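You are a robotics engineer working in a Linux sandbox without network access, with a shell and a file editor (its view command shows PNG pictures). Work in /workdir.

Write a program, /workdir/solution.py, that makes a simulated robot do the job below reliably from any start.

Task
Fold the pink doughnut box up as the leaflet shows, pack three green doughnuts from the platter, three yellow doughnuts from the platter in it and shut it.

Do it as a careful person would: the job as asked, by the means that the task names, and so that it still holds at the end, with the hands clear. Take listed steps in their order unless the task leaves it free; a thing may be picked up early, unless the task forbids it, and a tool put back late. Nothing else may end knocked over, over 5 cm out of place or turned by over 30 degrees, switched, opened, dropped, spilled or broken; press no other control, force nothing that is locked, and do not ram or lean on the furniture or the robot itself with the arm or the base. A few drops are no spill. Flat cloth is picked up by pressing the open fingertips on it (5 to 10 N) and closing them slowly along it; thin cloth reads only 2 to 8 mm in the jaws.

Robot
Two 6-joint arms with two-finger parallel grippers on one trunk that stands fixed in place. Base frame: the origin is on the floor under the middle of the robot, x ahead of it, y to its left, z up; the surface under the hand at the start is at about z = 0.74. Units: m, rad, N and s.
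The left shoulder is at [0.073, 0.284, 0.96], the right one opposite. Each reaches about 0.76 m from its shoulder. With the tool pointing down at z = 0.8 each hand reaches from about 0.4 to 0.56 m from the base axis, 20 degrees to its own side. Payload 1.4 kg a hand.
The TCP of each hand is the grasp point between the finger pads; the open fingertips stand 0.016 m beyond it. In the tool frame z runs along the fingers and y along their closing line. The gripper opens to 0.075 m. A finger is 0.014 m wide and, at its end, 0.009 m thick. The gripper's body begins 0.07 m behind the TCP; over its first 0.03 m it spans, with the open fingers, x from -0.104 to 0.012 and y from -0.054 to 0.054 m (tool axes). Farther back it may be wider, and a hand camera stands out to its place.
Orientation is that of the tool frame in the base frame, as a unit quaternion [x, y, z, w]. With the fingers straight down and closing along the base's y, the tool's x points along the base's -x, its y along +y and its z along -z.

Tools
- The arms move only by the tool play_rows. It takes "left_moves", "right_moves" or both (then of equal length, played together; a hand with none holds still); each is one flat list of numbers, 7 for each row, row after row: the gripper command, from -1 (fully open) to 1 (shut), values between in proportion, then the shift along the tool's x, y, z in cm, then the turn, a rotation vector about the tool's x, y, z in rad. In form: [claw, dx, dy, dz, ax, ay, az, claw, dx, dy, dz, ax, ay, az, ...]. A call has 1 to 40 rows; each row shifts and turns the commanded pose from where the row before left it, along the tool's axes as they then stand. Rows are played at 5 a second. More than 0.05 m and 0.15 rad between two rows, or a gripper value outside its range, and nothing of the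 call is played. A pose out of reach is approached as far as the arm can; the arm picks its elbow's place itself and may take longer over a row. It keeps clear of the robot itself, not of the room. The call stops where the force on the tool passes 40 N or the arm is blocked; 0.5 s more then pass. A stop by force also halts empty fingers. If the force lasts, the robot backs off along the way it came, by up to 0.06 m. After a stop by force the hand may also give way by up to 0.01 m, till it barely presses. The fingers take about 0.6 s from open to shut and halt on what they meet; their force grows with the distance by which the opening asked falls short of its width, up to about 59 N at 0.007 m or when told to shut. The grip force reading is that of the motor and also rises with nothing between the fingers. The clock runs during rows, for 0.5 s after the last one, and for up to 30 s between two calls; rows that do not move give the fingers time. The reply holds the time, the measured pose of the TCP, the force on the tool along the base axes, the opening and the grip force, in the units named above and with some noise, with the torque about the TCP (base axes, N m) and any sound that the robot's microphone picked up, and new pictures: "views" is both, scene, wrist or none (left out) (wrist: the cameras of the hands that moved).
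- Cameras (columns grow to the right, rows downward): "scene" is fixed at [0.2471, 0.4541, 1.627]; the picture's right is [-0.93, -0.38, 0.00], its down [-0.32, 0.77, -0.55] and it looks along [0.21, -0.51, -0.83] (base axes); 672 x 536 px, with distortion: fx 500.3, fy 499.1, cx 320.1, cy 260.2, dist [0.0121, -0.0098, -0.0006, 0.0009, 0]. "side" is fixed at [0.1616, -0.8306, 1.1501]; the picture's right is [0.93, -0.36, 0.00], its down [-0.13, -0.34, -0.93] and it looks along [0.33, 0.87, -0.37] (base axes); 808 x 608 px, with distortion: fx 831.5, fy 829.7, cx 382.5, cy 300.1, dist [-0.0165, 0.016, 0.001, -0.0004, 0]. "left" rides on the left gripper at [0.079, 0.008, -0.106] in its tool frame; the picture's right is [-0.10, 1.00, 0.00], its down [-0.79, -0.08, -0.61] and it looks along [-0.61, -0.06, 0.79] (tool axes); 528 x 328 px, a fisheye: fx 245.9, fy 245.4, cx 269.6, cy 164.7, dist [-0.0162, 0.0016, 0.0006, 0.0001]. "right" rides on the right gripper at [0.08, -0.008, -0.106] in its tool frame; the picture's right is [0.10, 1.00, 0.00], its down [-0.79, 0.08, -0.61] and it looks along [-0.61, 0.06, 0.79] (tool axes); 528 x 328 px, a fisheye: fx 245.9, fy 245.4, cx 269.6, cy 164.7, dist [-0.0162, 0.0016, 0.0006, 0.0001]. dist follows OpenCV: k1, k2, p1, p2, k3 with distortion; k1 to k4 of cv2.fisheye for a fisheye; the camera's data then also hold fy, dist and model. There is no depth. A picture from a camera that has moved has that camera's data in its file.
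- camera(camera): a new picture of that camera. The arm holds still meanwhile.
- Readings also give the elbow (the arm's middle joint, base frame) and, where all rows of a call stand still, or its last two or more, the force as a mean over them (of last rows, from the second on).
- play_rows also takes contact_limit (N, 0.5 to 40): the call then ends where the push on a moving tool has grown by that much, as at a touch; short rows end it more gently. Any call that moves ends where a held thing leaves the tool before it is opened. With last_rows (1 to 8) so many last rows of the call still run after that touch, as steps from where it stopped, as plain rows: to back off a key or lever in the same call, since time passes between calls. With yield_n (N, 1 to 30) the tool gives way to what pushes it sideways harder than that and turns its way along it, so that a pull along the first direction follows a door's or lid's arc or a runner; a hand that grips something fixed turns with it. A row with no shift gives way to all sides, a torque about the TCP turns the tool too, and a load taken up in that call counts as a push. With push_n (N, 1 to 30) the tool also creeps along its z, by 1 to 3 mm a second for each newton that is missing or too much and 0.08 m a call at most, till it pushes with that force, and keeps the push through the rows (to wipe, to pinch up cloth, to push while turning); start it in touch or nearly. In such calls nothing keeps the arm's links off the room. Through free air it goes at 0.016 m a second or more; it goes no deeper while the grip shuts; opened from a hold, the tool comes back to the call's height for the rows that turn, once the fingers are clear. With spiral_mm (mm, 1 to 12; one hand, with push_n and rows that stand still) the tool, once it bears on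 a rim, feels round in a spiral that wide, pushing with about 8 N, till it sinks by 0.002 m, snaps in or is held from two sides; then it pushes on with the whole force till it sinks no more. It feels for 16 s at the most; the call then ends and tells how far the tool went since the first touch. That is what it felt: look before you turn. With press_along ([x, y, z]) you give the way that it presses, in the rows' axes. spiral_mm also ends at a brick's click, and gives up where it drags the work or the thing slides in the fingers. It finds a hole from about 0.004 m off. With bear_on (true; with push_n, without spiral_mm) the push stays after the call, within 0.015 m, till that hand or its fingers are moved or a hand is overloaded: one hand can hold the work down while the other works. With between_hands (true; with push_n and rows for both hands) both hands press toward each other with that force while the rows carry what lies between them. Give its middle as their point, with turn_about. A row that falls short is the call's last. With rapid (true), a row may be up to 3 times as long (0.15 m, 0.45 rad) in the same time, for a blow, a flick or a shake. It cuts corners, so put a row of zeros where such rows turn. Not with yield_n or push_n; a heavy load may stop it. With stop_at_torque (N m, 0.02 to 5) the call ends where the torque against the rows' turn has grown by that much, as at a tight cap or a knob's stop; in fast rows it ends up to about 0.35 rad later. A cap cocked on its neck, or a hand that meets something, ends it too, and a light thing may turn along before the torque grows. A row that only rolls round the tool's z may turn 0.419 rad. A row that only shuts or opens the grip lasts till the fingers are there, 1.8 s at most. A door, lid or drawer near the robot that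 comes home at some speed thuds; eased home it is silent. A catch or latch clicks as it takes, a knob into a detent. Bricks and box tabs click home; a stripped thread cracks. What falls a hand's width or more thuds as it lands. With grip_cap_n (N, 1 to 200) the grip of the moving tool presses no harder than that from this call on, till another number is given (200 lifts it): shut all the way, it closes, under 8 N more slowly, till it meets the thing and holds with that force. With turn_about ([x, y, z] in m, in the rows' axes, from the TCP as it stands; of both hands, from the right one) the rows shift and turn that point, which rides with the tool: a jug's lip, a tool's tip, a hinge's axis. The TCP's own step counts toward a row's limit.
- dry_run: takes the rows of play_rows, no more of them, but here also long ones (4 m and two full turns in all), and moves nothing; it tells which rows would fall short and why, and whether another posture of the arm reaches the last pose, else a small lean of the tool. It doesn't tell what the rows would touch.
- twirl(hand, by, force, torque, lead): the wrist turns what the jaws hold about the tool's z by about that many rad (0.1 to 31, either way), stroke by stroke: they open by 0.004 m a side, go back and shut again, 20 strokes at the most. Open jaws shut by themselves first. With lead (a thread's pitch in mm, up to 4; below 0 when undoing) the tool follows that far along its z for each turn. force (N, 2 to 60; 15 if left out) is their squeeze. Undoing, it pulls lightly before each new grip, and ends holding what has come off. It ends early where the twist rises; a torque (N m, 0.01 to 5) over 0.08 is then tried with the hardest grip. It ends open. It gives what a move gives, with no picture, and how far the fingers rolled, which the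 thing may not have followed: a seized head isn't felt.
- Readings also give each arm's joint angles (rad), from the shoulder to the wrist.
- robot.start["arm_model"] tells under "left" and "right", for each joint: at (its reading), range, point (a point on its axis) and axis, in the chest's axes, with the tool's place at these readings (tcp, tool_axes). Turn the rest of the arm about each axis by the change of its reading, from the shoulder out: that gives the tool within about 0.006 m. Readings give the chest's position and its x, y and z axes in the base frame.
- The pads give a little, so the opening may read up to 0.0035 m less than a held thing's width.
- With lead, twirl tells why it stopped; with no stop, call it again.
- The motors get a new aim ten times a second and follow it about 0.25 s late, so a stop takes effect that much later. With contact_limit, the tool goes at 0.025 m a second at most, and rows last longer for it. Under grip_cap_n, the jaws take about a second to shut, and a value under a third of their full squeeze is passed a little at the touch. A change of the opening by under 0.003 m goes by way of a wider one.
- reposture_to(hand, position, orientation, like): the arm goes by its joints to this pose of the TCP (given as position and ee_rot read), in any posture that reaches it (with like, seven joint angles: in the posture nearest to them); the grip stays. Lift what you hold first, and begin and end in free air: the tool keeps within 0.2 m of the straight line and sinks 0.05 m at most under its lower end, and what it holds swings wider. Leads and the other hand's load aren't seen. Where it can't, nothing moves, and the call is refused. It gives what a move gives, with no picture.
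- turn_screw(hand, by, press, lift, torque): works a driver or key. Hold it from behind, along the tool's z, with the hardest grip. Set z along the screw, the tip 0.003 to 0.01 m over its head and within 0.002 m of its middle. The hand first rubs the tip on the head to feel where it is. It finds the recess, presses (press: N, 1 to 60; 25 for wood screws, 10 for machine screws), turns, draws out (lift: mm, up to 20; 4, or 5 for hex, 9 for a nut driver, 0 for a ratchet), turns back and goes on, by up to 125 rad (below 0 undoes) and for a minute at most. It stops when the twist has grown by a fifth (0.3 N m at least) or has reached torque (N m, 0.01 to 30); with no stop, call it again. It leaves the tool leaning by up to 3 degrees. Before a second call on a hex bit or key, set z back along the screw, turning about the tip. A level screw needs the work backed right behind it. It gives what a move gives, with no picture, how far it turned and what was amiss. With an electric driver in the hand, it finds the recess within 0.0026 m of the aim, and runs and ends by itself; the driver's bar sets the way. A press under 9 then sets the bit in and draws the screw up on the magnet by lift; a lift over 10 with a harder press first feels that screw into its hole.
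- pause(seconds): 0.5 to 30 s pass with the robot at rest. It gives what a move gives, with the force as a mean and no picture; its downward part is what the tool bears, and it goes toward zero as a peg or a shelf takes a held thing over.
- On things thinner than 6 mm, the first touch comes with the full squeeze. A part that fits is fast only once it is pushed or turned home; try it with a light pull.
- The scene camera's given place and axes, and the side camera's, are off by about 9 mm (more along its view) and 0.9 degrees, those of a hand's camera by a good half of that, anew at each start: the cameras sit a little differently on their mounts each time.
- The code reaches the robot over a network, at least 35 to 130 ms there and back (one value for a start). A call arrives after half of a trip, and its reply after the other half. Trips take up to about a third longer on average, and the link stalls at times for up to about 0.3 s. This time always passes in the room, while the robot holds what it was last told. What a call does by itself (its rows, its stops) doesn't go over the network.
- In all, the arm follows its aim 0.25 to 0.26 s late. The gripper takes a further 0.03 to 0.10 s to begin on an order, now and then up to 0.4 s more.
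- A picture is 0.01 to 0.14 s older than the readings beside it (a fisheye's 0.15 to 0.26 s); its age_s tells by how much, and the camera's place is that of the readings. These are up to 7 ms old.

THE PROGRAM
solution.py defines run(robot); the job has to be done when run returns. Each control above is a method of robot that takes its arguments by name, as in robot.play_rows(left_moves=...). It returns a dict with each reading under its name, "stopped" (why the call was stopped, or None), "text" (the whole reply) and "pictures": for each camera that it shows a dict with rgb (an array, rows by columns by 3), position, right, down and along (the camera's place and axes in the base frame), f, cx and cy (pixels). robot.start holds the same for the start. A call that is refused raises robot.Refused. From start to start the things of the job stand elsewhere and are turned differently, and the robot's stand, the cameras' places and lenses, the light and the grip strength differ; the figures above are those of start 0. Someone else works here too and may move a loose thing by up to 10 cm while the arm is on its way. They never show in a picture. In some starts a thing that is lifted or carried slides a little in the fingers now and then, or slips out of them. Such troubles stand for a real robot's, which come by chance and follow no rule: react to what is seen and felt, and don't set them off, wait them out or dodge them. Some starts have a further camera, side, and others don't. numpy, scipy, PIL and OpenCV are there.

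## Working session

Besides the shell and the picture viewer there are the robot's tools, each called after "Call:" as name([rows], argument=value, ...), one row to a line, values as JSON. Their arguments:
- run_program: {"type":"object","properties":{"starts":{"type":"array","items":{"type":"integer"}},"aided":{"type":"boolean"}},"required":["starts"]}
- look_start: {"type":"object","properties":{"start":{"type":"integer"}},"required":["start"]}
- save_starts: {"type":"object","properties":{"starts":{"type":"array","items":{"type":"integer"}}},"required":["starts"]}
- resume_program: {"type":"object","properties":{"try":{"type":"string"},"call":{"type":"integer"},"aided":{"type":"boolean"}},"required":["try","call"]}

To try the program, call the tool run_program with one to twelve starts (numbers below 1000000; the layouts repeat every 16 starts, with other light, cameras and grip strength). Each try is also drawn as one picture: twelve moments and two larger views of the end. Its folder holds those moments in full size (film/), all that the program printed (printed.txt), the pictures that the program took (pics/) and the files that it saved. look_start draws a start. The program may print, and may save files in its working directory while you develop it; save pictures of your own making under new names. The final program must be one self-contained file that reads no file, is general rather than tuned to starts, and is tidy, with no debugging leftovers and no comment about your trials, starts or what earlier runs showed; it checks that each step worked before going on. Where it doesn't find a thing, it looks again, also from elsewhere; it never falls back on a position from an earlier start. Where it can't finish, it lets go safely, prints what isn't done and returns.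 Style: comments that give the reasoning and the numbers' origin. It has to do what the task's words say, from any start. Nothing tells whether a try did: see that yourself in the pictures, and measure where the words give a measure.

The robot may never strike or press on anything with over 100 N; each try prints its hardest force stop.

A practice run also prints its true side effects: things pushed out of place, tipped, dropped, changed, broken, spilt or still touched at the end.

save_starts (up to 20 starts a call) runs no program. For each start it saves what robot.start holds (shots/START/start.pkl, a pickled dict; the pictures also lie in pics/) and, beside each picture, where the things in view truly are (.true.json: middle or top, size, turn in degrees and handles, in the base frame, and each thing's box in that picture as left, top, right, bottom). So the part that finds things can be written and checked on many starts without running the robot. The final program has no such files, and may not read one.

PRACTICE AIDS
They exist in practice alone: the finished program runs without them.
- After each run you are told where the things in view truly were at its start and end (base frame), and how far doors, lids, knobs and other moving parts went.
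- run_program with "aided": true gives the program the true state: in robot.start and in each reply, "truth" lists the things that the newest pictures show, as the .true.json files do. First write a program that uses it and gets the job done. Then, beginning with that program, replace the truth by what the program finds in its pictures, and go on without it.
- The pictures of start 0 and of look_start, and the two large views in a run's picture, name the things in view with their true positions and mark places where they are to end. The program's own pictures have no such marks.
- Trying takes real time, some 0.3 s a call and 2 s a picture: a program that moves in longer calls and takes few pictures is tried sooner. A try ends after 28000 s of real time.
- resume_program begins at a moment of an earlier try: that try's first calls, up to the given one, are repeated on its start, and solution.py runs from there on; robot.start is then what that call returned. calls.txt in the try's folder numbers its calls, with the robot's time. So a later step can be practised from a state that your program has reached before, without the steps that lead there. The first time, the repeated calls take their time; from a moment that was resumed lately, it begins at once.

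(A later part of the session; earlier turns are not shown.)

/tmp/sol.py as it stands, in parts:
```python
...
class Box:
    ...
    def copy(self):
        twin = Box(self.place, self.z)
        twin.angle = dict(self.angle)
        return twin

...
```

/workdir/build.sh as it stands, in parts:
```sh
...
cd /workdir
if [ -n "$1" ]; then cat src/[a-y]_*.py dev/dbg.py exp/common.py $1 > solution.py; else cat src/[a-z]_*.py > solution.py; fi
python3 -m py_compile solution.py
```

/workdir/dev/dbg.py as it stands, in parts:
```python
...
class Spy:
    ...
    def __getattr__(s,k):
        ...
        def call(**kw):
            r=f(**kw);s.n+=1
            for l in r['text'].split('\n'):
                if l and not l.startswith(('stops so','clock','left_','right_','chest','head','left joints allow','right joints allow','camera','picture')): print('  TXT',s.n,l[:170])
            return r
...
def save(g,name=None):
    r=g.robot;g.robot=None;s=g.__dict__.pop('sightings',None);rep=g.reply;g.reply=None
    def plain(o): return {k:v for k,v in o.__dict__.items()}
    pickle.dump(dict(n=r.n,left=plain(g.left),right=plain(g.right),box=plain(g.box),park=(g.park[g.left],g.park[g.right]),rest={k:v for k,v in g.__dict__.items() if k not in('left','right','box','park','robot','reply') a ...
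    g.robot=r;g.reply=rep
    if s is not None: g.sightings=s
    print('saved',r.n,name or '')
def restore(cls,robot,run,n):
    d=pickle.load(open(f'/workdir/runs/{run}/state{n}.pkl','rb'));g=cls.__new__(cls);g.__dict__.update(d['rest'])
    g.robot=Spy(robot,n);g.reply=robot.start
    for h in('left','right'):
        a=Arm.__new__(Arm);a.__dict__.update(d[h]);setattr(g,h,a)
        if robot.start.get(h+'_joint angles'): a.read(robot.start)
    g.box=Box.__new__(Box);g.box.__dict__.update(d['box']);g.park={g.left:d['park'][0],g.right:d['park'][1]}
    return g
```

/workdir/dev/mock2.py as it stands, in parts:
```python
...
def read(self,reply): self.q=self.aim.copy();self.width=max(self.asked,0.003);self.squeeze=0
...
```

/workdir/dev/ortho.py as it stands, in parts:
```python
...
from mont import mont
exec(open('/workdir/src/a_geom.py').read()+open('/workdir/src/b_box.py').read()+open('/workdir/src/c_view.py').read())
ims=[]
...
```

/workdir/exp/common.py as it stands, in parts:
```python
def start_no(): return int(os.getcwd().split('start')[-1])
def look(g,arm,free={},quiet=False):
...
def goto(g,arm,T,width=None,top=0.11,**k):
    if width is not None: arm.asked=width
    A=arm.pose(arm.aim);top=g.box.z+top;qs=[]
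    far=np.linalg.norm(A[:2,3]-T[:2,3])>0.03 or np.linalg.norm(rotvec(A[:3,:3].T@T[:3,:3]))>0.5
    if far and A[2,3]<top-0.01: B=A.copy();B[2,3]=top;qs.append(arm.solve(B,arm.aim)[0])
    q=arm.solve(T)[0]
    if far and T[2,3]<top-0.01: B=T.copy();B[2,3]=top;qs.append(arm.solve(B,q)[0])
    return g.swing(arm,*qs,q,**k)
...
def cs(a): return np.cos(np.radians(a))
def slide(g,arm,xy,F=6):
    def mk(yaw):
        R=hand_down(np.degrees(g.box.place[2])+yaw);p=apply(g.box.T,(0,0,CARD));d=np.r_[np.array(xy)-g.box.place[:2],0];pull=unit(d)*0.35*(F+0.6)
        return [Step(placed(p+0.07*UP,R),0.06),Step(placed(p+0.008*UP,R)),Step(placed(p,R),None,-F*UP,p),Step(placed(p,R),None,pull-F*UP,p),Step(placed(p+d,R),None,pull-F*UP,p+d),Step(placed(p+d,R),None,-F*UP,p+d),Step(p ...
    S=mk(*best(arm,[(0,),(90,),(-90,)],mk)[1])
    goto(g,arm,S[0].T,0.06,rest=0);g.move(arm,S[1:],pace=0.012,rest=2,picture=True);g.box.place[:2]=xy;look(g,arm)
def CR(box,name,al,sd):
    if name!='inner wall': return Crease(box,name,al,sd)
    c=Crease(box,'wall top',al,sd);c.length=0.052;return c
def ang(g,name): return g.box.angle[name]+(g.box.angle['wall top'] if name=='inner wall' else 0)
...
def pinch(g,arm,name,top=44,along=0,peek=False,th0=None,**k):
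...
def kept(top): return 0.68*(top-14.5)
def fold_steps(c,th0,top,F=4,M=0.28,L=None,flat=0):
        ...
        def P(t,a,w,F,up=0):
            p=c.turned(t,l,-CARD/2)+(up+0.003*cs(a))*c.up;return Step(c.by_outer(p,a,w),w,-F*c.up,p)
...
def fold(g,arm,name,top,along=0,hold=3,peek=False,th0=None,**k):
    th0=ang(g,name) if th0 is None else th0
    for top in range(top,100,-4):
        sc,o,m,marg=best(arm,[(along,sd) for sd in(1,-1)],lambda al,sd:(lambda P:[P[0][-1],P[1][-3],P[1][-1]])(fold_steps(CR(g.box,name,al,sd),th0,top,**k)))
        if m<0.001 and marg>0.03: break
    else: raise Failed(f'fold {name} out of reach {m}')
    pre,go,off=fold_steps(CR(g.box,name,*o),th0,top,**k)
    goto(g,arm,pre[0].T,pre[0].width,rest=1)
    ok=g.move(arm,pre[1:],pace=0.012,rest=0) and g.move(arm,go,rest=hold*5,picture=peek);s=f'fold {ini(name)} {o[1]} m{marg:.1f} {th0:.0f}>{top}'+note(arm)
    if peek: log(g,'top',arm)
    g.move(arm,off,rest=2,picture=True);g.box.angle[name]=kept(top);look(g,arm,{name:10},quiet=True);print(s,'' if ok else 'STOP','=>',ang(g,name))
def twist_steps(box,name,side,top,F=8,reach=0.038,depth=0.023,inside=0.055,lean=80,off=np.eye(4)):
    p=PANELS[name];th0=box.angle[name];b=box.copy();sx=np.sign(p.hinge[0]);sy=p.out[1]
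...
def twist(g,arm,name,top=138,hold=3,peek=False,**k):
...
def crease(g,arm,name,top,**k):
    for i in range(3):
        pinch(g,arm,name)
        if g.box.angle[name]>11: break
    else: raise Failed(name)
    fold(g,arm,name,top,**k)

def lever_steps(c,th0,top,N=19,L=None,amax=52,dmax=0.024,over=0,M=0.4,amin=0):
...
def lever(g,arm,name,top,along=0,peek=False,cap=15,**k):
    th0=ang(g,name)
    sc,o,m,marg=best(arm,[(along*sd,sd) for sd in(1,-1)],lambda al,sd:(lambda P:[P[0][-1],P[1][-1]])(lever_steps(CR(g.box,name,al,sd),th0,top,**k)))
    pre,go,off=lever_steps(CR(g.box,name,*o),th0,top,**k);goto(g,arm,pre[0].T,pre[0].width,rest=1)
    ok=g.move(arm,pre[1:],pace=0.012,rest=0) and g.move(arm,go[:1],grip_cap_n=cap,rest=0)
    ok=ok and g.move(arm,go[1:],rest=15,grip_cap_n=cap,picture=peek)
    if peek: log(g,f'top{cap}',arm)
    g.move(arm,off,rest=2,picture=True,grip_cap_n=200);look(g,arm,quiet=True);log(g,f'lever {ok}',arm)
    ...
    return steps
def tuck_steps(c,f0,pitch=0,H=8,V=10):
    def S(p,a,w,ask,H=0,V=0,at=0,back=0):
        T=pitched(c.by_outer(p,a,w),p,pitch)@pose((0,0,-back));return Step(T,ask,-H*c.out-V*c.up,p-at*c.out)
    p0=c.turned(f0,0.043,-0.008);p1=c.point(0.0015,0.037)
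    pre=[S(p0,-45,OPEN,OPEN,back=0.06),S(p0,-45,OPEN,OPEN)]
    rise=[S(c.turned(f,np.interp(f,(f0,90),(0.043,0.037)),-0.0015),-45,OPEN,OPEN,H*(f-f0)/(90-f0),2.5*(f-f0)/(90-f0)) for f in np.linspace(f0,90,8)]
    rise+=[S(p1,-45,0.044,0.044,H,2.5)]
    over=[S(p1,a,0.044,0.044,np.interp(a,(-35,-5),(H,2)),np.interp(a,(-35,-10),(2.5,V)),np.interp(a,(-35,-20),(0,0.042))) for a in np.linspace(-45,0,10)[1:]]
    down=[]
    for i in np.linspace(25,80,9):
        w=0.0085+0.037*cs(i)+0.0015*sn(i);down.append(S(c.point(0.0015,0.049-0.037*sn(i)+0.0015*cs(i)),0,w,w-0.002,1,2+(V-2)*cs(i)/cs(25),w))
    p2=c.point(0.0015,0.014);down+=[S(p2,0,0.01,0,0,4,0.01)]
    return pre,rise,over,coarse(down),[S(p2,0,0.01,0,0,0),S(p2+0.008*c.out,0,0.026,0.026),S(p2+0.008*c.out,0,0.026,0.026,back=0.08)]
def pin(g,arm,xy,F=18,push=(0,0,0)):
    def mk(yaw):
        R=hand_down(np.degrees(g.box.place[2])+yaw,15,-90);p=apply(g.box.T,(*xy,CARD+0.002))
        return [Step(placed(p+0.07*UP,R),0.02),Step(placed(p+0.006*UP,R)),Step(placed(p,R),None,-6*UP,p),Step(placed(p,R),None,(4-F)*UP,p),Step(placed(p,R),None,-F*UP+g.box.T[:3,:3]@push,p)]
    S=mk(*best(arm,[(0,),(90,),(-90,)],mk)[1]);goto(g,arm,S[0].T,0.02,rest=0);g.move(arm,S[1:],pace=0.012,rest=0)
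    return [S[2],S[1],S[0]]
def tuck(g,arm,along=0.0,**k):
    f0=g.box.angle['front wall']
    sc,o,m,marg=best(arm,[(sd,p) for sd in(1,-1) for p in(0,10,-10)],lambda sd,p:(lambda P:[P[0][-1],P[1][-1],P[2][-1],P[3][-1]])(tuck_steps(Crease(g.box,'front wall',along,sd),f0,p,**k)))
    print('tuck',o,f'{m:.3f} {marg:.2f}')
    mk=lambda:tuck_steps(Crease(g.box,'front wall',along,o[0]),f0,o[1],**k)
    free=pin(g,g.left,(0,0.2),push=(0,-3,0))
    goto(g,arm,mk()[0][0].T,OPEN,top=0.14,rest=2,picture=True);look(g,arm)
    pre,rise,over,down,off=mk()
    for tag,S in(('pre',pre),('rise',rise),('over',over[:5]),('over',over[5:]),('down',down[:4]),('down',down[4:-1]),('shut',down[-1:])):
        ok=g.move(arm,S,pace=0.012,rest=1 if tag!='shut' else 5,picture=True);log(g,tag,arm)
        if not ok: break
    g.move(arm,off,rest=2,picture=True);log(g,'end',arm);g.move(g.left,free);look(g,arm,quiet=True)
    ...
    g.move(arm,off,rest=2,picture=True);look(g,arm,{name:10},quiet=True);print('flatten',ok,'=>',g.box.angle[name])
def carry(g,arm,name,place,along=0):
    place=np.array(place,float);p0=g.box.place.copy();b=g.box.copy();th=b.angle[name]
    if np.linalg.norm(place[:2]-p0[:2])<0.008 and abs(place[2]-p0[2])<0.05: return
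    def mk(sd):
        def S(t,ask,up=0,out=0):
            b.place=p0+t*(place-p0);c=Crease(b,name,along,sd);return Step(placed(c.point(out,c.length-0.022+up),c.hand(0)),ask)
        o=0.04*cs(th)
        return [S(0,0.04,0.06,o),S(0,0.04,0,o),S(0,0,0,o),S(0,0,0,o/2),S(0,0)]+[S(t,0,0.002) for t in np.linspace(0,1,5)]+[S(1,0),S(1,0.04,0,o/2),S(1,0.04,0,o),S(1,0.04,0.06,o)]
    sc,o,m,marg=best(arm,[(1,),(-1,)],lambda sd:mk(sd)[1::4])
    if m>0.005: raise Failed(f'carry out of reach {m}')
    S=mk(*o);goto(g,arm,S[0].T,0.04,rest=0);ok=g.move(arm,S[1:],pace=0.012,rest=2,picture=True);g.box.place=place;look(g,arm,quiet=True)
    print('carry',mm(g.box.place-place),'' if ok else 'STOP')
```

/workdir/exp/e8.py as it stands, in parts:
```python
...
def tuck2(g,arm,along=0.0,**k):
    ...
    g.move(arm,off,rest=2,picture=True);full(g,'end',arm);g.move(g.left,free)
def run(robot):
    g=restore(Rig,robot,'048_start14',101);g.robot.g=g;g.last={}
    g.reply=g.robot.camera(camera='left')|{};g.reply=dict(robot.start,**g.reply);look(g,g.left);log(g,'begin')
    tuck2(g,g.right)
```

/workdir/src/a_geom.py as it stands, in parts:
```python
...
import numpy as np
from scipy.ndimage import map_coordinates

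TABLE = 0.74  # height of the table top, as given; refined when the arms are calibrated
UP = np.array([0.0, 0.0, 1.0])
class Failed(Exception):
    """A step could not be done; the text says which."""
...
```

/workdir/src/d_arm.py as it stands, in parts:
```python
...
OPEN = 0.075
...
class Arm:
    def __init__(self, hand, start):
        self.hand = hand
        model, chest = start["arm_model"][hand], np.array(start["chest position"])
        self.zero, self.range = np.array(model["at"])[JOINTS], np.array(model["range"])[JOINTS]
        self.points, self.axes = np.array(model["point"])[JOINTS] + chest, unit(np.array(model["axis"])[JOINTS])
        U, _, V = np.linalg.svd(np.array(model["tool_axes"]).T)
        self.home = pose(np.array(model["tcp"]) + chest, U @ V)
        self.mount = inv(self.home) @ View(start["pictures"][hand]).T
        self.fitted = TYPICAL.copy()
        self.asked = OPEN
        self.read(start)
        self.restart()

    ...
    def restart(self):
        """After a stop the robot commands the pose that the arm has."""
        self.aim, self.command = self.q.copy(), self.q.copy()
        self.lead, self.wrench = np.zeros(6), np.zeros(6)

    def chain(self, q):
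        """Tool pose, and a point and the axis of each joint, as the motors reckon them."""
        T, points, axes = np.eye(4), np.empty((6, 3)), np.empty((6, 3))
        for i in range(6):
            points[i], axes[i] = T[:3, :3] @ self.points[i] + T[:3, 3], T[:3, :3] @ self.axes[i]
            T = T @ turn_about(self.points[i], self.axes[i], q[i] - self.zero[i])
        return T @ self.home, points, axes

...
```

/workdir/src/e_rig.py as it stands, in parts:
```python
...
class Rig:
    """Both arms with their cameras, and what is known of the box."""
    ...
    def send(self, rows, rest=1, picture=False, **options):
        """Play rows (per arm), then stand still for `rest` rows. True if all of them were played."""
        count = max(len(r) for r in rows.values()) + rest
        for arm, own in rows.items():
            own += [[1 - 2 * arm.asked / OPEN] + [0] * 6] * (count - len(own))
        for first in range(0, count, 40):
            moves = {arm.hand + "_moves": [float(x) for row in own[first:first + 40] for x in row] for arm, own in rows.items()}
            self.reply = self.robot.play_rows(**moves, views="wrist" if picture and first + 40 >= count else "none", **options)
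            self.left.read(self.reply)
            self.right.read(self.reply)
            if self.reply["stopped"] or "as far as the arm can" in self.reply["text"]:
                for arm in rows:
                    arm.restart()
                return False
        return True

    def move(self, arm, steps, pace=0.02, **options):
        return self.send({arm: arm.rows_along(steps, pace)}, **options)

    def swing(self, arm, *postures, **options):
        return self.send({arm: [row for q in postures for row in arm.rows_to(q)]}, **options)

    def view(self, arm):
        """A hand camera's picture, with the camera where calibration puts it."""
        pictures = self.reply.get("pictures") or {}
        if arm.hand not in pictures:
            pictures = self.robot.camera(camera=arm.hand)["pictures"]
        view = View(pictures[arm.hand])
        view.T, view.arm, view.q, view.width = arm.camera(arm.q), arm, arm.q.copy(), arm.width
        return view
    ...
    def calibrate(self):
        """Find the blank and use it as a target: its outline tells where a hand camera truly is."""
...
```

```bash
cd /workdir && python3 - <<'E'
import re
p='src/e_rig.py';s=open(p).read()
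s=s.replace('''                for arm in rows:
                    arm.restart()
                return False
        return True
''','''                for arm in rows:
                    arm.restart()
                    arm.adrift = True
                return False
        return True

    def resync(self, arm):
        """Rows are relative, and a stop leaves the command known only roughly: in free air, name it outright."""
        if arm.adrift:
            T = arm.chain(arm.command)[0]
            try:
                self.reply = self.robot.reposture_to(hand=arm.hand, position=T[:3, 3].tolist(), like=np.insert(arm.q, 2, 0).tolist(),
                                                     orientation=Rotation.from_matrix(T[:3, :3]).as_quat().tolist())
            except self.robot.Refused:
                return
            arm.read(self.reply)
            arm.aim, arm.lead, arm.adrift = arm.q.copy(), np.zeros(6), False
''')
open(p,'w').write(s)
p='src/a_geom.py';s=open(p).read()
s=s.replace("from scipy.ndimage import map_coordinates\n","from scipy.ndimage import map_coordinates\nfrom scipy.spatial.transform import Rotation\n");open(p,'w').write(s)
p='src/d_arm.py';s=open(p).read()
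s=s.replace("        self.asked = OPEN\n        self.read(start)","        self.asked, self.adrift = OPEN, False\n        self.read(start)");open(p,'w').write(s)
p='dev/dbg.py';s=open(p).read()
s=s.replace("'camera','picture')","'camera','picture','taken')").replace("a=Arm.__new__(Arm);","a=Arm.__new__(Arm);a.adrift=False;");open(p,'w').write(s)
p='exp/common.py';s=open(p).read()
s=s.replace("    if width is not None: arm.asked=width\n    A=arm","    g.resync(arm)\n    if width is not None: arm.asked=width\n    A=arm")
s=s.replace('''(lambda P:[P[0][-1],P[1][-3],P[1][-1]])(fold_steps(CR(g.box,name,al,sd),th0,top,**k)))''','''(lambda P:[P[0][-1],P[1][-3],P[1][-1]])(fold_steps(CR(g.box,name,al,sd),th0,top,**dict(k,flat=0))))''')
s=s.replace('''g.box.angle[name]=kept(top);look(g,arm,{name:10},quiet=True);print(s,'' if ok else 'STOP','=>',ang(g,name))
def twist_steps''','''g.box.angle[name]=kept(k.get('flat') or top);look(g,arm,{name:10},quiet=True);print(s,'' if ok else 'STOP','=>',ang(g,name))
def twist_steps''')
s=s.replace('''    for i in range(3):
        pinch(g,arm,name)
        if g.box.angle[name]>11: break
    else: raise Failed(name)
    fold(g,arm,name,top,**k)
''','''    for i in range(7):
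        if g.box.angle[name]<15: pinch(g,arm,name)
        else:
            fold(g,arm,name,top,**k)
            if g.box.angle[name]>60: return
    raise Failed(name)
''')
e8=open('exp/e8.py').read();s+=e8[:e8.index('def run(')]
# drop superseded strokes
def cut(s,a,b): return s[:s.index(a)]+s[s.index(b):]
s=cut(s,'def tuck_steps','def pin(');s=cut(s,'def tuck(g','def carry(')
open(p,'w').write(s)
E
cat > exp/e9.py <<'E'
def run(robot):
    g=Rig(Spy(robot));g.robot.g=g;g.calibrate();L=g.left;save(g)
    try: work(g,L)
    except Failed as e: print('FAILED',e)
def work(g,L):
    A=(0.365,0.29,0);B=(0.405,0.27,0);flat=[158,0][start_no()//16%2]
    slide(g,L,A[:2])
    crease(g,L,'far side',138 if flat else 150,hold=5,flat=flat,peek=True);carry(g,L,'far side',A)
    twist(g,L,'far front ear',140,hold=5,peek=True)
    carry(g,L,'far side',B)
    crease(g,L,'near side',134,hold=5,flat=flat,peek=True)
    twist(g,L,'near front ear',140,hold=5,peek=True)
    for k in({},dict(a0=-3.5),dict(a0=-4,pitch=4),dict(a0=-1),dict(pitch=14),{},{}):
        pinch(g,L,'inner wall',top=52,M=0.35,along=-0.02,**k)
        if ang(g,'inner wall')>7: break
    else: return
    for i in range(3):
        lever(g,L,'inner wall',132,along=-0.04,cap=13.5)
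        if ang(g,'inner wall')>66: break
    else: return
    for i in range(3):
        pinch(g,L,'front wall',top=48,L=0.0515,th0=0,over=max(0,0.05*cs(ang(g,'inner wall')+g.box.angle['front wall'])),along=-0.04)
        if g.box.angle['front wall']>8: break
    else: return
    for i in range(2):
        lever(g,L,'front wall',85,L=0.0505,along=-0.04,peek=True,cap=13,amin=45,over=max(0,0.05*cs(ang(g,'inner wall')+g.box.angle['front wall'])))
        if g.box.angle['front wall']>35: break
    carry(g,L,'far side',(0.37,0.19,0))
    save(g);tuck2(g,g.right);save(g)
E
./build.sh exp/e9.py && cat dev/m.py && python3 dev/mock2.py 14 2>&1 | tail -20
```

```text
import re
s=open('/workdir/solution.py').read()
s=s.replace("g=Rig(Spy(robot));g.robot.g=g;g.calibrate();L=g.left;save(g)","g=restore(Rig,robot,'040_start14',14);L=g.left")
open('/tmp/sol.py','w').write(s)
pinch fs -1 m0.6 e-0 [w3 g0 F18] [w3 g0 F11]  => 18
fold fs -1 m0.4 18>138 [w42 g0 F14]  => 97.58000000000001
carry [0,0,0] 
twist ffe 1 l79 m0.2 e[0,0,0] [w3 g0 F9]  => 85.34 moved [0,0,0]
carry [0,0,0] 
pinch ns 1 m0.4 e0 [w3 g0 F20] [w3 g0 F16]  => 18
fold ns 1 m0.1 18>134 [w42 g0 F12]  => 97.58000000000001
twist nfe 1 l83 m0.7 e[0,0,0] [w3 g0 F6]  => 85.34 moved [0,0,0]
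pinch iw -1 m0.6 e-0 [w3 g0 F19] [w3 g0 F13]  => 18.0
pinch fw -1 m0.7 e0 [w3 g0 F17] [w3 g0 F12]  => 18
carry [0,0,0] 
saved 80 
tuck (-1, -10) 0.000 0.48
saved 92 
```

Call:
run_program(starts=[12,14,30], aided=true)

```text
start 12: the program ran to its end; ended at 362 s after 112 calls; force stops 1, the hardest at 40 N; side effects: box front is still touched; box inner is still touched; picture: runs/050_start12/film.png
truly, at the start (base frame, m): pink doughnut box middle [0.399, 0.234, 0.741], turned -7.0 degrees; green doughnut middle [0.421, -0.054, 0.755], turned 114.0 degrees; pink doughnut box inside top [0.399, 0.236, 0.743], turned -7.0 degrees; green doughnut middle [0.448, -0.207, 0.755], turned -170.0 degrees; green doughnut middle [0.511, -0.117, 0.755], turned 43.0 degrees; yellow doughnut middle [0.525, -0.193, 0.755], turned -99.0 degrees; yellow doughnut middle [0.435, -0.13, 0.755], turned -28.0 degrees; yellow doughnut middle [0.498, -0.04, 0.755], turned -175.0 degrees; platter middle [0.473, -0.124, 0.746], turned 10.0 degrees; pink doughnut box left front ear middle [0.254, 0.143, 0.741], turned to -0.0 degrees (shut 90.0, open 0.0); pink doughnut box front wall middle [0.386, 0.129, 0.741], turned to -0.0 degrees (shut 90.0, open 0.0); pink doughnut box left side middle [0.266, 0.25, 0.741], turned to 0.0 degrees (shut 90.0, open 0.0); pink doughnut box wall top middle [0.383, 0.101, 0.741], turned to -0.0 degrees (shut 90.0, open 0.0); pink doughnut box inner wall middle [0.38, 0.074, 0.741], turned to -0.0 degrees (shut 90.0, open 0.0); pink doughnut box left back ear middle [0.278, 0.355, 0.741], turned to 0.0 degrees (shut 90.0, open 0.0); pink doughnut box back wall middle [0.411, 0.34, 0.741], turned to -0.0 degrees (shut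 90.0, open 0.0)
truly, at the end (base frame, m): pink doughnut box middle [0.36, 0.186, 0.803], turned -4.0 degrees; green doughnut middle [0.421, -0.054, 0.755], turned 114.0 degrees; pink doughnut box inside top [0.36, 0.188, 0.803], turned -4.0 degrees; green doughnut middle [0.448, -0.207, 0.755], turned -170.0 degrees; green doughnut middle [0.511, -0.117, 0.755], turned 43.0 degrees; yellow doughnut middle [0.525, -0.193, 0.755], turned -99.0 degrees; yellow doughnut middle [0.435, -0.13, 0.755], turned -28.0 degrees; yellow doughnut middle [0.498, -0.04, 0.755], turned -175.0 degrees; pink doughnut box front wall middle [0.354, 0.095, 0.85], turned to 37.7 degrees (shut 90.0, open 0.0); pink doughnut box wall top middle [0.353, 0.085, 0.872], turned to 89.0 degrees (shut 90.0, open 0.0); pink doughnut box inner wall middle [0.355, 0.11, 0.884], turned to 9.7 degrees (shut 90.0, open 0.0); pink doughnut box left front ear middle [0.264, 0.125, 0.861], turned to 81.3 degrees (shut 90.0, open 0.0); pink doughnut box lid middle [0.372, 0.386, 0.753], turned to 9.9 degrees (shut 90.0, open 0.0); pink doughnut box right front ear middle [0.445, 0.11, 0.861], turned to 75.7 degrees (shut 90.0, open 0.0); pink doughnut box back wall middle [0.366, 0.286, 0.769], turned to 2.8 degrees (shut 90.0, open 0.0); pink doughnut box lid flap middle [0.379, 0.481, 0.743], turned to 2.1 degrees (shut 90.0, open 0.0)
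truly, parts that move: pink doughnut box left front ear turns from 90 (shut) to 0 (open) degrees: -0 at the start, -1.6 to 139 on the way, 81.3 at the end; pink doughnut box front wall turns from 90 (shut) to 0 (open) degrees: -0 at the start, -0.2 to 81.1 on the way, 37.7 at the end; pink doughnut box left side turns from 90 (shut) to 0 (open) degrees: 0 at the start, 0 to 96.2 on the way, 69.6 at the end; pink doughnut box wall top turns from 90 (shut) to 0 (open) degrees: -0 at the start, -0 to 131.8 on the way, 89 at the end; pink doughnut box inner wall turns from 90 (shut) to 0 (open) degrees: -0 at the start, -0.5 to 14.6 on the way, 9.7 at the end; pink doughnut box left back ear turns from 90 (shut) to 0 (open) degrees: 0 at the start, -0.3 to 0.2 on the way, -0.2 at the end; pink doughnut box back wall turns from 90 (shut) to 0 (open) degrees: -0 at the start, -0.3 to 2.8 on the way, 2.8 at the end; pink doughnut box left lid wing turns from 90 (shut) to 0 (open) degrees: 0 at the start, 0 to 0.4 on the way, 0.4 at the end
saved 14 
  look 1.00 [18,-24] -1 
pinch fs -1 m0.6 e-3 [w71 g9 F18] [w31 g0 F8]  => 18.0
  TXT 26 stopped in row 35 (left hand): the force on the tool passed its limit at 40 N (the readings are from after the stop); the commanded pose is now the measured one
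26 top l[63,-6,5] e[0,0,0] r[0,0,0] F[0,0,0] R2 w42.5 g0 box[-32,1,1]y-5t0 fs=80
  look 0.00 [0,0] 0 fs=70+-10(70.5)
  OFF TRUTH [53,-20,63]
fold fs 1 m0.5 18>138 [w42 g0 F0] STOP => 70.5
carry [-4,-3,-2] 
twist ffe 1 l79 m0.1 e[-1,0,4] [w2 g55 F10] top129.7 y-9  => 75.5 moved [-9,-19,140]
carry [-2,-1,7] 
pinch ns 1 m0.4 e6 [w62 g12 F20] [w39 g14 F11]  => 17.5
48 top l[-85,2,8] e[-30,2,-11] r[1,6,-1] F[-2,-1,5] R4 w42.7 g2 box[5,-12,1]y-2t0 ns=96 ffe=75
fold ns 1 m0.2 18>134 [w43 g2 F5]  => 69.6
twist nfe 1 l83 m0.7 e[2,0,2] [w2 g55 F7] top139.0 y-1  => 74.2 moved [0,0,0]
pinch iw -1 m0.5 e-0 [w68 g7 F18] [w0 g42 F9]  => 1.4
pinch iw -1 m0.4 e0 [w64 g7 F18] [w17 g0 F6]  => 7.1
73 lever True l[-44,-160,111] e[0,-2,2] r[0,0,0] F[0,-1,-2] R1 w74.3 g0 box[2,-8,2]y-1t0 nfe=74 wt=26 ns=70 fs=65
78 lever True l[-40,-142,108] e[0,-1,-1] r[0,0,0] F[0,-1,-3] R1 w75.0 g0 box[1,-11,2]y-1t0 iw=4 nfe=81 wt=74
pinch fw -1 m0.6 e-1 [w62 g4 F16] [w40 g13 F11]  => 21.7
89 top13 l[-41,-88,27] e[-1,-9,0] r[-2,1,-1] F[-1,-3,13] R14 w31.3 g10 box[3,-10,1]y-1t0 fw=81 wt=63 nfe=100 ffe=102
90 lever True l[-41,-101,110] e[0,-2,0] r[0,0,0] F[0,-1,-3] R1 w75.1 g0 box[3,-10,1]y-2t0 wt=66 nfe=81 fw=42 ffe=75
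carry [-1,6,-3] 
saved 92 
tuck (-1, -10) 0.000 0.39
  look 0.59 [-10,-1] -0 
97 rise r[-9,-61,38] e[-9,-1,-14] r[-2,1,1] F[0,-4,0] R4 w74.8 g0 box[10,-9,2]y-2t0 fw=46
99 d0 r[-9,-62,26] e[-9,0,-8] r[-1,1,1] F[0,-2,10] R13 w57.0 g0 box[10,-9,3]y-2t1 fw=51
101 d1 r[-9,-60,21] e[-9,3,-7] r[0,0,2] F[0,-1,11] R12 w50.2 g33 box[10,-9,2]y-2t0 fw=60
103 d2 r[-8,-61,16] e[-8,5,-7] r[1,1,2] F[0,-1,11] R11 w49.8 g53 box[10,-9,1]y-2t0 fw=66 iw=6 ffe=83
105 d3 r[-8,-66,9] e[-8,4,-9] r[1,1,1] F[0,-1,10] R11 w49.9 g52 box[10,-9,1]y-2t0 wt=74 iw=10 nfe=92 ffe=92
107 d4 r[-26,-94,-16] e[-24,-12,-31] r[-3,6,1] F[-3,-1,-2] R4 w49.6 g52 box[10,-9,6]y-2t3 fw=75 nfe=104 bw=3 ffe=103
109 shut r[1,-66,13] e[1,13,-3] r[3,-1,1] F[1,1,2] R10 w49.1 g48 box[10,-10,2]y-2t0 fw=66 wt=78 nfe=94 ffe=93
111 end r[-12,-67,85] e[2,12,-11] r[2,0,0] F[0,3,-5] R5 w48.7 g46 box[3,-2,52]y-3t24 lid=21 fw=31 wt=89 nfe=81 ffe=76
saved 112

start 14: the program ran to its end; ended at 409 s after 134 calls; force stops 0; side effects: none; picture: runs/050_start14/film.png
truly, at the start (base frame, m): pink doughnut box middle [0.449, 0.243, 0.741], turned -5.0 degrees; green doughnut middle [0.445, -0.131, 0.755], turned -69.0 degrees; pink doughnut box inside top [0.449, 0.245, 0.743], turned -5.0 degrees; green doughnut middle [0.385, -0.039, 0.755], turned 78.0 degrees; green doughnut middle [0.537, -0.07, 0.755], turned 2.0 degrees; yellow doughnut middle [0.522, -0.147, 0.755], turned 73.0 degrees; yellow doughnut middle [0.369, -0.115, 0.755], turned 149.0 degrees; yellow doughnut middle [0.461, -0.055, 0.755], turned -140.0 degrees; pink doughnut box left front ear middle [0.307, 0.148, 0.741], turned to -0.0 degrees (shut 90.0, open 0.0); pink doughnut box left side middle [0.316, 0.255, 0.741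], turned to 0.0 degrees (shut 90.0, open 0.0); pink doughnut box front wall middle [0.44, 0.138, 0.741], turned to -0.0 degrees (shut 90.0, open 0.0); pink doughnut box wall top middle [0.437, 0.11, 0.741], turned to -0.0 degrees (shut 90.0, open 0.0); pink doughnut box inner wall middle [0.435, 0.083, 0.741], turned to -0.0 degrees (shut 90.0, open 0.0); platter middle [0.453, -0.093, 0.746], turned -102.0 degrees; pink doughnut box left back ear middle [0.326, 0.361, 0.741], turned to 0.0 degrees (shut 90.0, open 0.0); pink doughnut box back wall middle [0.459, 0.349, 0.741], turned to -0.0 degrees (shut 90.0, open 0.0)
truly, at the end (base frame, m): pink doughnut box middle [0.366, 0.198, 0.742], turned 1.0 degrees; green doughnut middle [0.445, -0.131, 0.755], turned -69.0 degrees; pink doughnut box inside top [0.366, 0.2, 0.743], turned 1.0 degrees; green doughnut middle [0.385, -0.039, 0.755], turned 78.0 degrees; green doughnut middle [0.537, -0.07, 0.755], turned 2.0 degrees; yellow doughnut middle [0.522, -0.147, 0.755], turned 73.0 degrees; yellow doughnut middle [0.369, -0.115, 0.755], turned 149.0 degrees; yellow doughnut middle [0.461, -0.055, 0.755], turned -140.0 degrees; pink doughnut box inner wall middle [0.368, 0.09, 0.805], turned to 0.1 degrees (shut 90.0, open 0.0); pink doughnut box wall top middle [0.368, 0.083, 0.779], turned to 61.3 degrees (shut 90.0, open 0.0); pink doughnut box front wall middle [0.368, 0.099, 0.759], turned to 44.4 degrees (shut 90.0, open 0.0); pink doughnut box left front ear middle [0.275, 0.114, 0.776], turned to 81.4 degrees (shut 90.0, open 0.0); pink doughnut box right front ear middle [0.457, 0.115, 0.774], turned to 78.1 degrees (shut 90.0, open 0.0); pink doughnut box lid middle [0.363, 0.406, 0.741], turned to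 0.2 degrees (shut 90.0, open 0.0); pink doughnut box lid flap middle [0.362, 0.502, 0.742], turned to 0.1 degrees (shut 90.0, open 0.0); pink doughnut box left side middle [0.247, 0.197, 0.764], turned to 65.6 degrees (shut 90.0, open 0.0)
truly, parts that move: pink doughnut box left front ear turns from 90 (shut) to 0 (open) degrees: -0 at the start, -1 to 140.1 on the way, 81.4 at the end; pink doughnut box left side turns from 90 (shut) to 0 (open) degrees: 0 at the start, 0 to 92.2 on the way, 65.6 at the end; pink doughnut box front wall turns from 90 (shut) to 0 (open) degrees: -0 at the start, -0.2 to 84.6 on the way, 44.4 at the end; pink doughnut box wall top turns from 90 (shut) to 0 (open) degrees: -0 at the start, -0 to 136.7 on the way, 61.3 at the end; pink doughnut box inner wall turns from 90 (shut) to 0 (open) degrees: -0 at the start, -0.5 to 12.8 on the way, 0.1 at the end; pink doughnut box left back ear turns from 90 (shut) to 0 (open) degrees: 0 at the start, 0 to 0.2 on the way, -0 at the end; pink doughnut box back wall turns from 90 (shut) to 0 (open) degrees: -0 at the start, -0.2 to 0.7 on the way, -0.2 at the end; pink doughnut box left lid wing turns from 90 (shut) to 0 (open) degrees: 0 at the start, 0 to 0.2 on the way, 0.2 at the end
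18] [w0 g0 F6]  => 9.2
pinch fs -1 m0.6 e-2 [w70 g8 F18] [w42 g4 F9]  => 16.6
34 top l[50,-10,6] e[-4,-10,-14] r[-3,1,-1] F[2,0,5] R5 w42.3 g0 box[-46,9,1]y-3t0 fs=89
  look 0.00 [0,0] 0 fs=72+-10(71.6)
  OFF TRUTH [49,-21,82]
fold fs 1 m0.4 17>138 [w42 g0 F5]  => 71.6
carry [-2,3,0] 
twist ffe 1 l79 m0.1 e[0,0,-2] [w2 g51 F9] top134.7 y-1  => 73.7 moved [2,4,-28]
carry [-4,-2,-11] 
pinch ns 1 m0.4 e5 [w62 g13 F22] [w40 g15 F13]  => 17.2
55 top l[-84,2,7] e[-29,2,-13] r[1,5,-1] F[-2,-1,3] R4 w41.4 g0 box[1,6,1]y1t0 ns=92 ffe=74
fold ns 1 m0.1 17>134 [w41 g0 F3]  => 66.8
twist nfe 1 l83 m0.7 e[1,0,1] [w2 g51 F6] top140.1 y1  => 75.3 moved [0,0,0]
pinch iw -1 m0.5 e2 [w67 g11 F18] [w0 g2 F9]  => 0.9
pinch iw -1 m0.4 e0 [w64 g10 F16] [w0 g4 F7]  => 0.3
pinch iw -1 m0.5 e0 [w66 g10 F18] [w0 g40 F8]  => 0.3
  TXT 88 stopped in row 16 (left hand): the held thing left the tool; the commanded pose is now the measured one
pinch iw -1 m0.4 e0 [w67 g11 F17] [w35 g0 F0] STOP => 10.8
95 lever True l[-41,-158,109] e[1,0,0] r[0,0,0] F[0,0,-1] R1 w75.0 g0 box[-5,11,2]y1t0 nfe=75 wt=30 ffe=78 ns=66 fs=69
100 lever True l[-39,-140,107] e[0,-1,-2] r[0,0,0] F[0,0,-2] R1 w74.5 g0 box[-5,7,2]y1t0 iw=3 nfe=82 wt=77
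pinch fw -1 m0.5 e-1 [w62 g3 F17] [w40 g15 F12]  => 22.0
111 top13 l[-40,-86,26] e[0,-6,-1] r[-2,0,0] F[0,-2,14] R15 w30.6 g11 box[-2,11,1]y1t0 fw=85 wt=63 nfe=107 ffe=104
112 lever True l[-39,-99,108] e[1,1,-1] r[0,0,0] F[0,0,-2] R1 w75.0 g0 box[-4,9,2]y1t0 wt=66 nfe=82 fw=45 ffe=78
carry [0,0,2] 
saved 114 
tuck (-1, -10) 0.000 0.48
  look 0.49 [-9,3] 1 
  OFF TRUTH [-9,1,15]
119 rise r[-8,-61,39] e[-8,-1,-14] r[-1,1,0] F[0,-4,1] R4 w75.0 g0 box[-4,6,2]y1t0 fw=48
121 d0 r[-7,-61,27] e[-7,1,-7] r[0,1,1] F[0,-2,11] R11 w56.6 g0 box[-4,6,3]y1t1 fw=51
123 d1 r[-7,-59,22] e[-7,3,-6] r[0,0,1] F[0,-2,12] R11 w50.6 g26 box[-4,6,2]y1t0 fw=61
125 d2 r[-6,-60,16] e[-6,5,-6] r[0,1,1] F[0,-1,11] R12 w50.0 g48 box[-4,7,1]y1t0 fw=67 wt=70 nfe=86 ffe=83
127 d3 r[-6,-66,9] e[-6,4,-9] r[1,1,1] F[0,0,10] R10 w49.9 g48 box[-4,7,1]y1t0 wt=77 iw=7 nfe=96 ffe=92
129 d4 r[-6,-67,9] e[-1,19,-6] r[5,1,1] F[-1,1,5] R5 w49.4 g44 box[-4,7,1]y1t0 fw=76 nfe=108 ffe=103
131 shut r[-2,-72,8] e[-2,6,-8] r[1,0,1] F[0,0,2] R4 w48.7 g43 box[-4,7,1]y1t0 fw=69 wt=79 nfe=100 ffe=95
  TXT 132 stopped in row 10 (right hand): the held thing left the tool; the commanded pose is now the measured one
133 end r[-10,-83,96] e[0,0,0] r[0,0,0] F[0,0,0] R1 w25.8 g0 box[-4,6,2]y1t0 iw=0 wt=61 fw=44 nfe=81
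saved 134

start 30: the program ran to its end; ended at 396 s after 126 calls; force stops 0; side effects: box front is still touched; box inner is still touched; picture: runs/050_start30/film.png
truly, at the start (base frame, m): pink doughnut box middle [0.449, 0.243, 0.741], turned -5.0 degrees; green doughnut middle [0.445, -0.131, 0.755], turned -69.0 degrees; pink doughnut box inside top [0.449, 0.245, 0.743], turned -5.0 degrees; green doughnut middle [0.385, -0.039, 0.755], turned 78.0 degrees; green doughnut middle [0.537, -0.07, 0.755], turned 2.0 degrees; yellow doughnut middle [0.522, -0.147, 0.755], turned 73.0 degrees; yellow doughnut middle [0.369, -0.115, 0.755], turned 149.0 degrees; yellow doughnut middle [0.461, -0.055, 0.755], turned -140.0 degrees; purple t-shirt middle [0.425, -0.473, 0.77]; pink doughnut box left front ear middle [0.307, 0.148, 0.741], turned to -0.0 degrees (shut 90.0, open 0.0); pink doughnut box left side middle [0.316, 0.255, 0.741], turned to 0.0 degrees (shut 90.0, open 0.0); washing basket middle [0.42, -0.465, 0.762], turned -90.0 degrees; pink doughnut box front wall middle [0.44, 0.138, 0.741], turned to -0.0 degrees (shut 90.0, open 0.0); pink doughnut box wall top middle [0.437, 0.11, 0.741], turned to -0.0 degrees (shut 90.0, open 0.0); pink doughnut box inner wall middle [0.435, 0.083, 0.741], turned to -0.0 degrees (shut 90.0, open 0.0); pink doughnut box left back ear middle [0.326, 0.361, 0.741], turned to 0.0 degrees (shut 90.0, open 0.0)
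truly, at the end (base frame, m): pink doughnut box middle [0.348, 0.199, 0.8], turned -1.0 degrees; green doughnut middle [0.445, -0.131, 0.755], turned -69.0 degrees; pink doughnut box inside top [0.348, 0.201, 0.801], turned -1.0 degrees; green doughnut middle [0.385, -0.039, 0.755], turned 78.0 degrees; green doughnut middle [0.537, -0.07, 0.755], turned 2.0 degrees; yellow doughnut middle [0.522, -0.147, 0.755], turned 73.0 degrees; yellow doughnut middle [0.369, -0.115, 0.755], turned 149.0 degrees; yellow doughnut middle [0.461, -0.055, 0.755], turned -140.0 degrees; pink doughnut box front wall middle [0.347, 0.109, 0.847], turned to 42.2 degrees (shut 90.0, open 0.0); pink doughnut box wall top middle [0.347, 0.101, 0.87], turned to 90.9 degrees (shut 90.0, open 0.0); pink doughnut box inner wall middle [0.348, 0.126, 0.88], turned to 8.3 degrees (shut 90.0, open 0.0); pink doughnut box lid middle [0.35, 0.4, 0.753], turned to 10.4 degrees (shut 90.0, open 0.0); pink doughnut box left front ear middle [0.261, 0.131, 0.856], turned to 80.9 degrees (shut 90.0, open 0.0); pink doughnut box right front ear middle [0.431, 0.127, 0.852], turned to 78.6 degrees (shut 90.0, open 0.0); pink doughnut box lid flap middle [0.351, 0.496, 0.744], turned to 2.1 degrees (shut 90.0, open 0.0); pink doughnut box back wall middle [0.349, 0.3, 0.767], turned to 2.5 degrees (shut 90.0, open 0.0)
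truly, parts that move: pink doughnut box left front ear turns from 90 (shut) to 0 (open) degrees: -0 at the start, -1 to 138.3 on the way, 80.9 at the end; pink doughnut box left side turns from 90 (shut) to 0 (open) degrees: 0 at the start, 0 to 134.1 on the way, 77.8 at the end; pink doughnut box front wall turns from 90 (shut) to 0 (open) degrees: -0 at the start, -0.2 to 89.7 on the way, 42.2 at the end; pink doughnut box wall top turns from 90 (shut) to 0 (open) degrees: -0 at the start, -0 to 135.1 on the way, 90.9 at the end; pink doughnut box inner wall turns from 90 (shut) to 0 (open) degrees: -0 at the start, -0.3 to 12.9 on the way, 8.3 at the end; pink doughnut box left back ear turns from 90 (shut) to 0 (open) degrees: 0 at the start, 0 to 0.3 on the way, -0 at the end; pink doughnut box left lid wing turns from 90 (shut) to 0 (open) degrees: 0 at the start, 0 to 0.2 on the way, 0.2 at the end; pink doughnut box back wall turns from 90 (shut) to 0 (open) degrees: -0 at the start, -0.5 to 2.6 on the way, 2.5 at the end
saved 14 
  look 0.93 [21,-9] -6 
pinch fs -1 m0.6 e-3 [w71 g7 F18] [w6 g0 F7]  => 12.7
pinch fs 1 m0.6 e-3 [w72 g8 F17] [w42 g4 F8]  => 19.1
34 top l[79,0,18] e[-2,0,0] r[-1,0,0] F[1,0,2] R5 w1.8 g52 box[-8,5,1]y1t0 fs=149 ffe=-32 fbe=-33
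fold fs -1 m0.2 19>150 [w2 g52 F2]  => 86.5
carry [-6,2,-9] 
twist ffe 1 l85 m0.0 e[-1,0,4] [w2 g51 F10] top132.2 y-3  => 70.7 moved [-1,11,-76]
carry [-3,2,-8] 
pinch ns 1 m0.4 e7 [w61 g13 F22] [w40 g14 F14]  => 18.1
55 top l[-88,0,26] e[-2,0,0] r[0,1,0] F[2,0,4] R5 w1.7 g51 box[-8,6,1]y1t0 ns=134 ffe=71
fold ns 1 m0.1 18>134 [w2 g51 F4]  => 77.9
  OFF TRUTH [6,-7,-26]
twist nfe 1 l83 m0.6 e[3,0,2] [w2 g51 F8] top138.3 y2  => 73.8 moved [-6,7,26]
pinch iw -1 m0.6 e-1 [w71 g6 F17] [w0 g40 F10]  => 0.6
pinch iw -1 m0.6 e-1 [w65 g8 F17] [w0 g39 F8]  => 0.6
pinch iw -1 m0.7 e0 [w64 g10 F17] [w10 g0 F8]  => 8.799999999999999
87 lever True l[-42,-159,109] e[0,0,0] r[0,0,0] F[0,-1,-2] R1 w74.8 g0 box[-7,9,2]y1t0 nfe=74 wt=28 ffe=62 ns=78 fs=86
92 lever True l[-40,-139,109] e[-1,1,0] r[0,0,0] F[0,0,-2] R1 w75.0 g0 box[-6,7,2]y1t0 iw=3 nfe=81 wt=75 ffe=76
pinch fw -1 m0.7 e-2 [w63 g4 F17] [w40 g15 F12]  => 22.1
103 top13 l[-42,-86,27] e[-2,-7,0] r[-3,1,0] F[0,-2,14] R14 w26.6 g9 box[-5,7,1]y1t0 nfe=106 fw=90 wt=64 ffe=102 fs=81
104 lever True l[-42,-95,110] e[-2,0,1] r[0,0,0] F[0,0,-3] R1 w74.5 g0 box[-6,9,2]y0t0 nfe=81 fw=48 ffe=79
carry [-6,7,-4] 
saved 106 
tuck (-1, -10) 0.000 0.47
  look 0.51 [-8,-1] 1 
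  OFF TRUTH [-9,-1,2]
111 rise r[-4,-62,39] e[-4,-2,-13] r[-2,1,0] F[0,-5,1] R5 w75.1 g0 box[-4,4,2]y1t0 fw=52 ffe=83
113 d0 r[-4,-62,28] e[-4,0,-6] r[-1,0,0] F[0,-3,10] R11 w57.3 g0 box[-4,4,3]y1t1 wt=70
115 d1 r[-5,-61,22] e[-5,2,-6] r[0,0,1] F[0,-2,11] R12 w51.8 g51 box[-4,4,2]y1t0 fw=61
117 d2 r[-5,-61,16] e[-5,4,-7] r[0,0,1] F[0,-1,11] R12 w51.8 g50 box[-4,4,1]y1t0 fw=67 wt=74
119 d3 r[-4,-67,9] e[-4,3,-9] r[0,0,1] F[0,-1,10] R10 w51.4 g50 box[-4,4,1]y1t0 wt=82 iw=8 nfe=90
121 d4 r[-5,-70,9] e[1,17,-6] r[5,1,1] F[-1,1,5] R5 w50.6 g46 box[-5,4,1]y1t0 fw=74 nfe=96 ffe=89
123 shut r[-2,-76,8] e[-2,3,-8] r[1,0,0] F[0,0,2] R2 w50.6 g45 box[-5,4,1]y1t0 fw=66 wt=86 nfe=88 ffe=86
125 end r[-10,-65,90] e[4,13,-6] r[3,0,0] F[0,3,-4] R4 w50.0 g44 box[-10,13,53]y-1t24 fw=34 lid=22 wt=91 nfe=81 ffe=77 bw=3
saved 126
```

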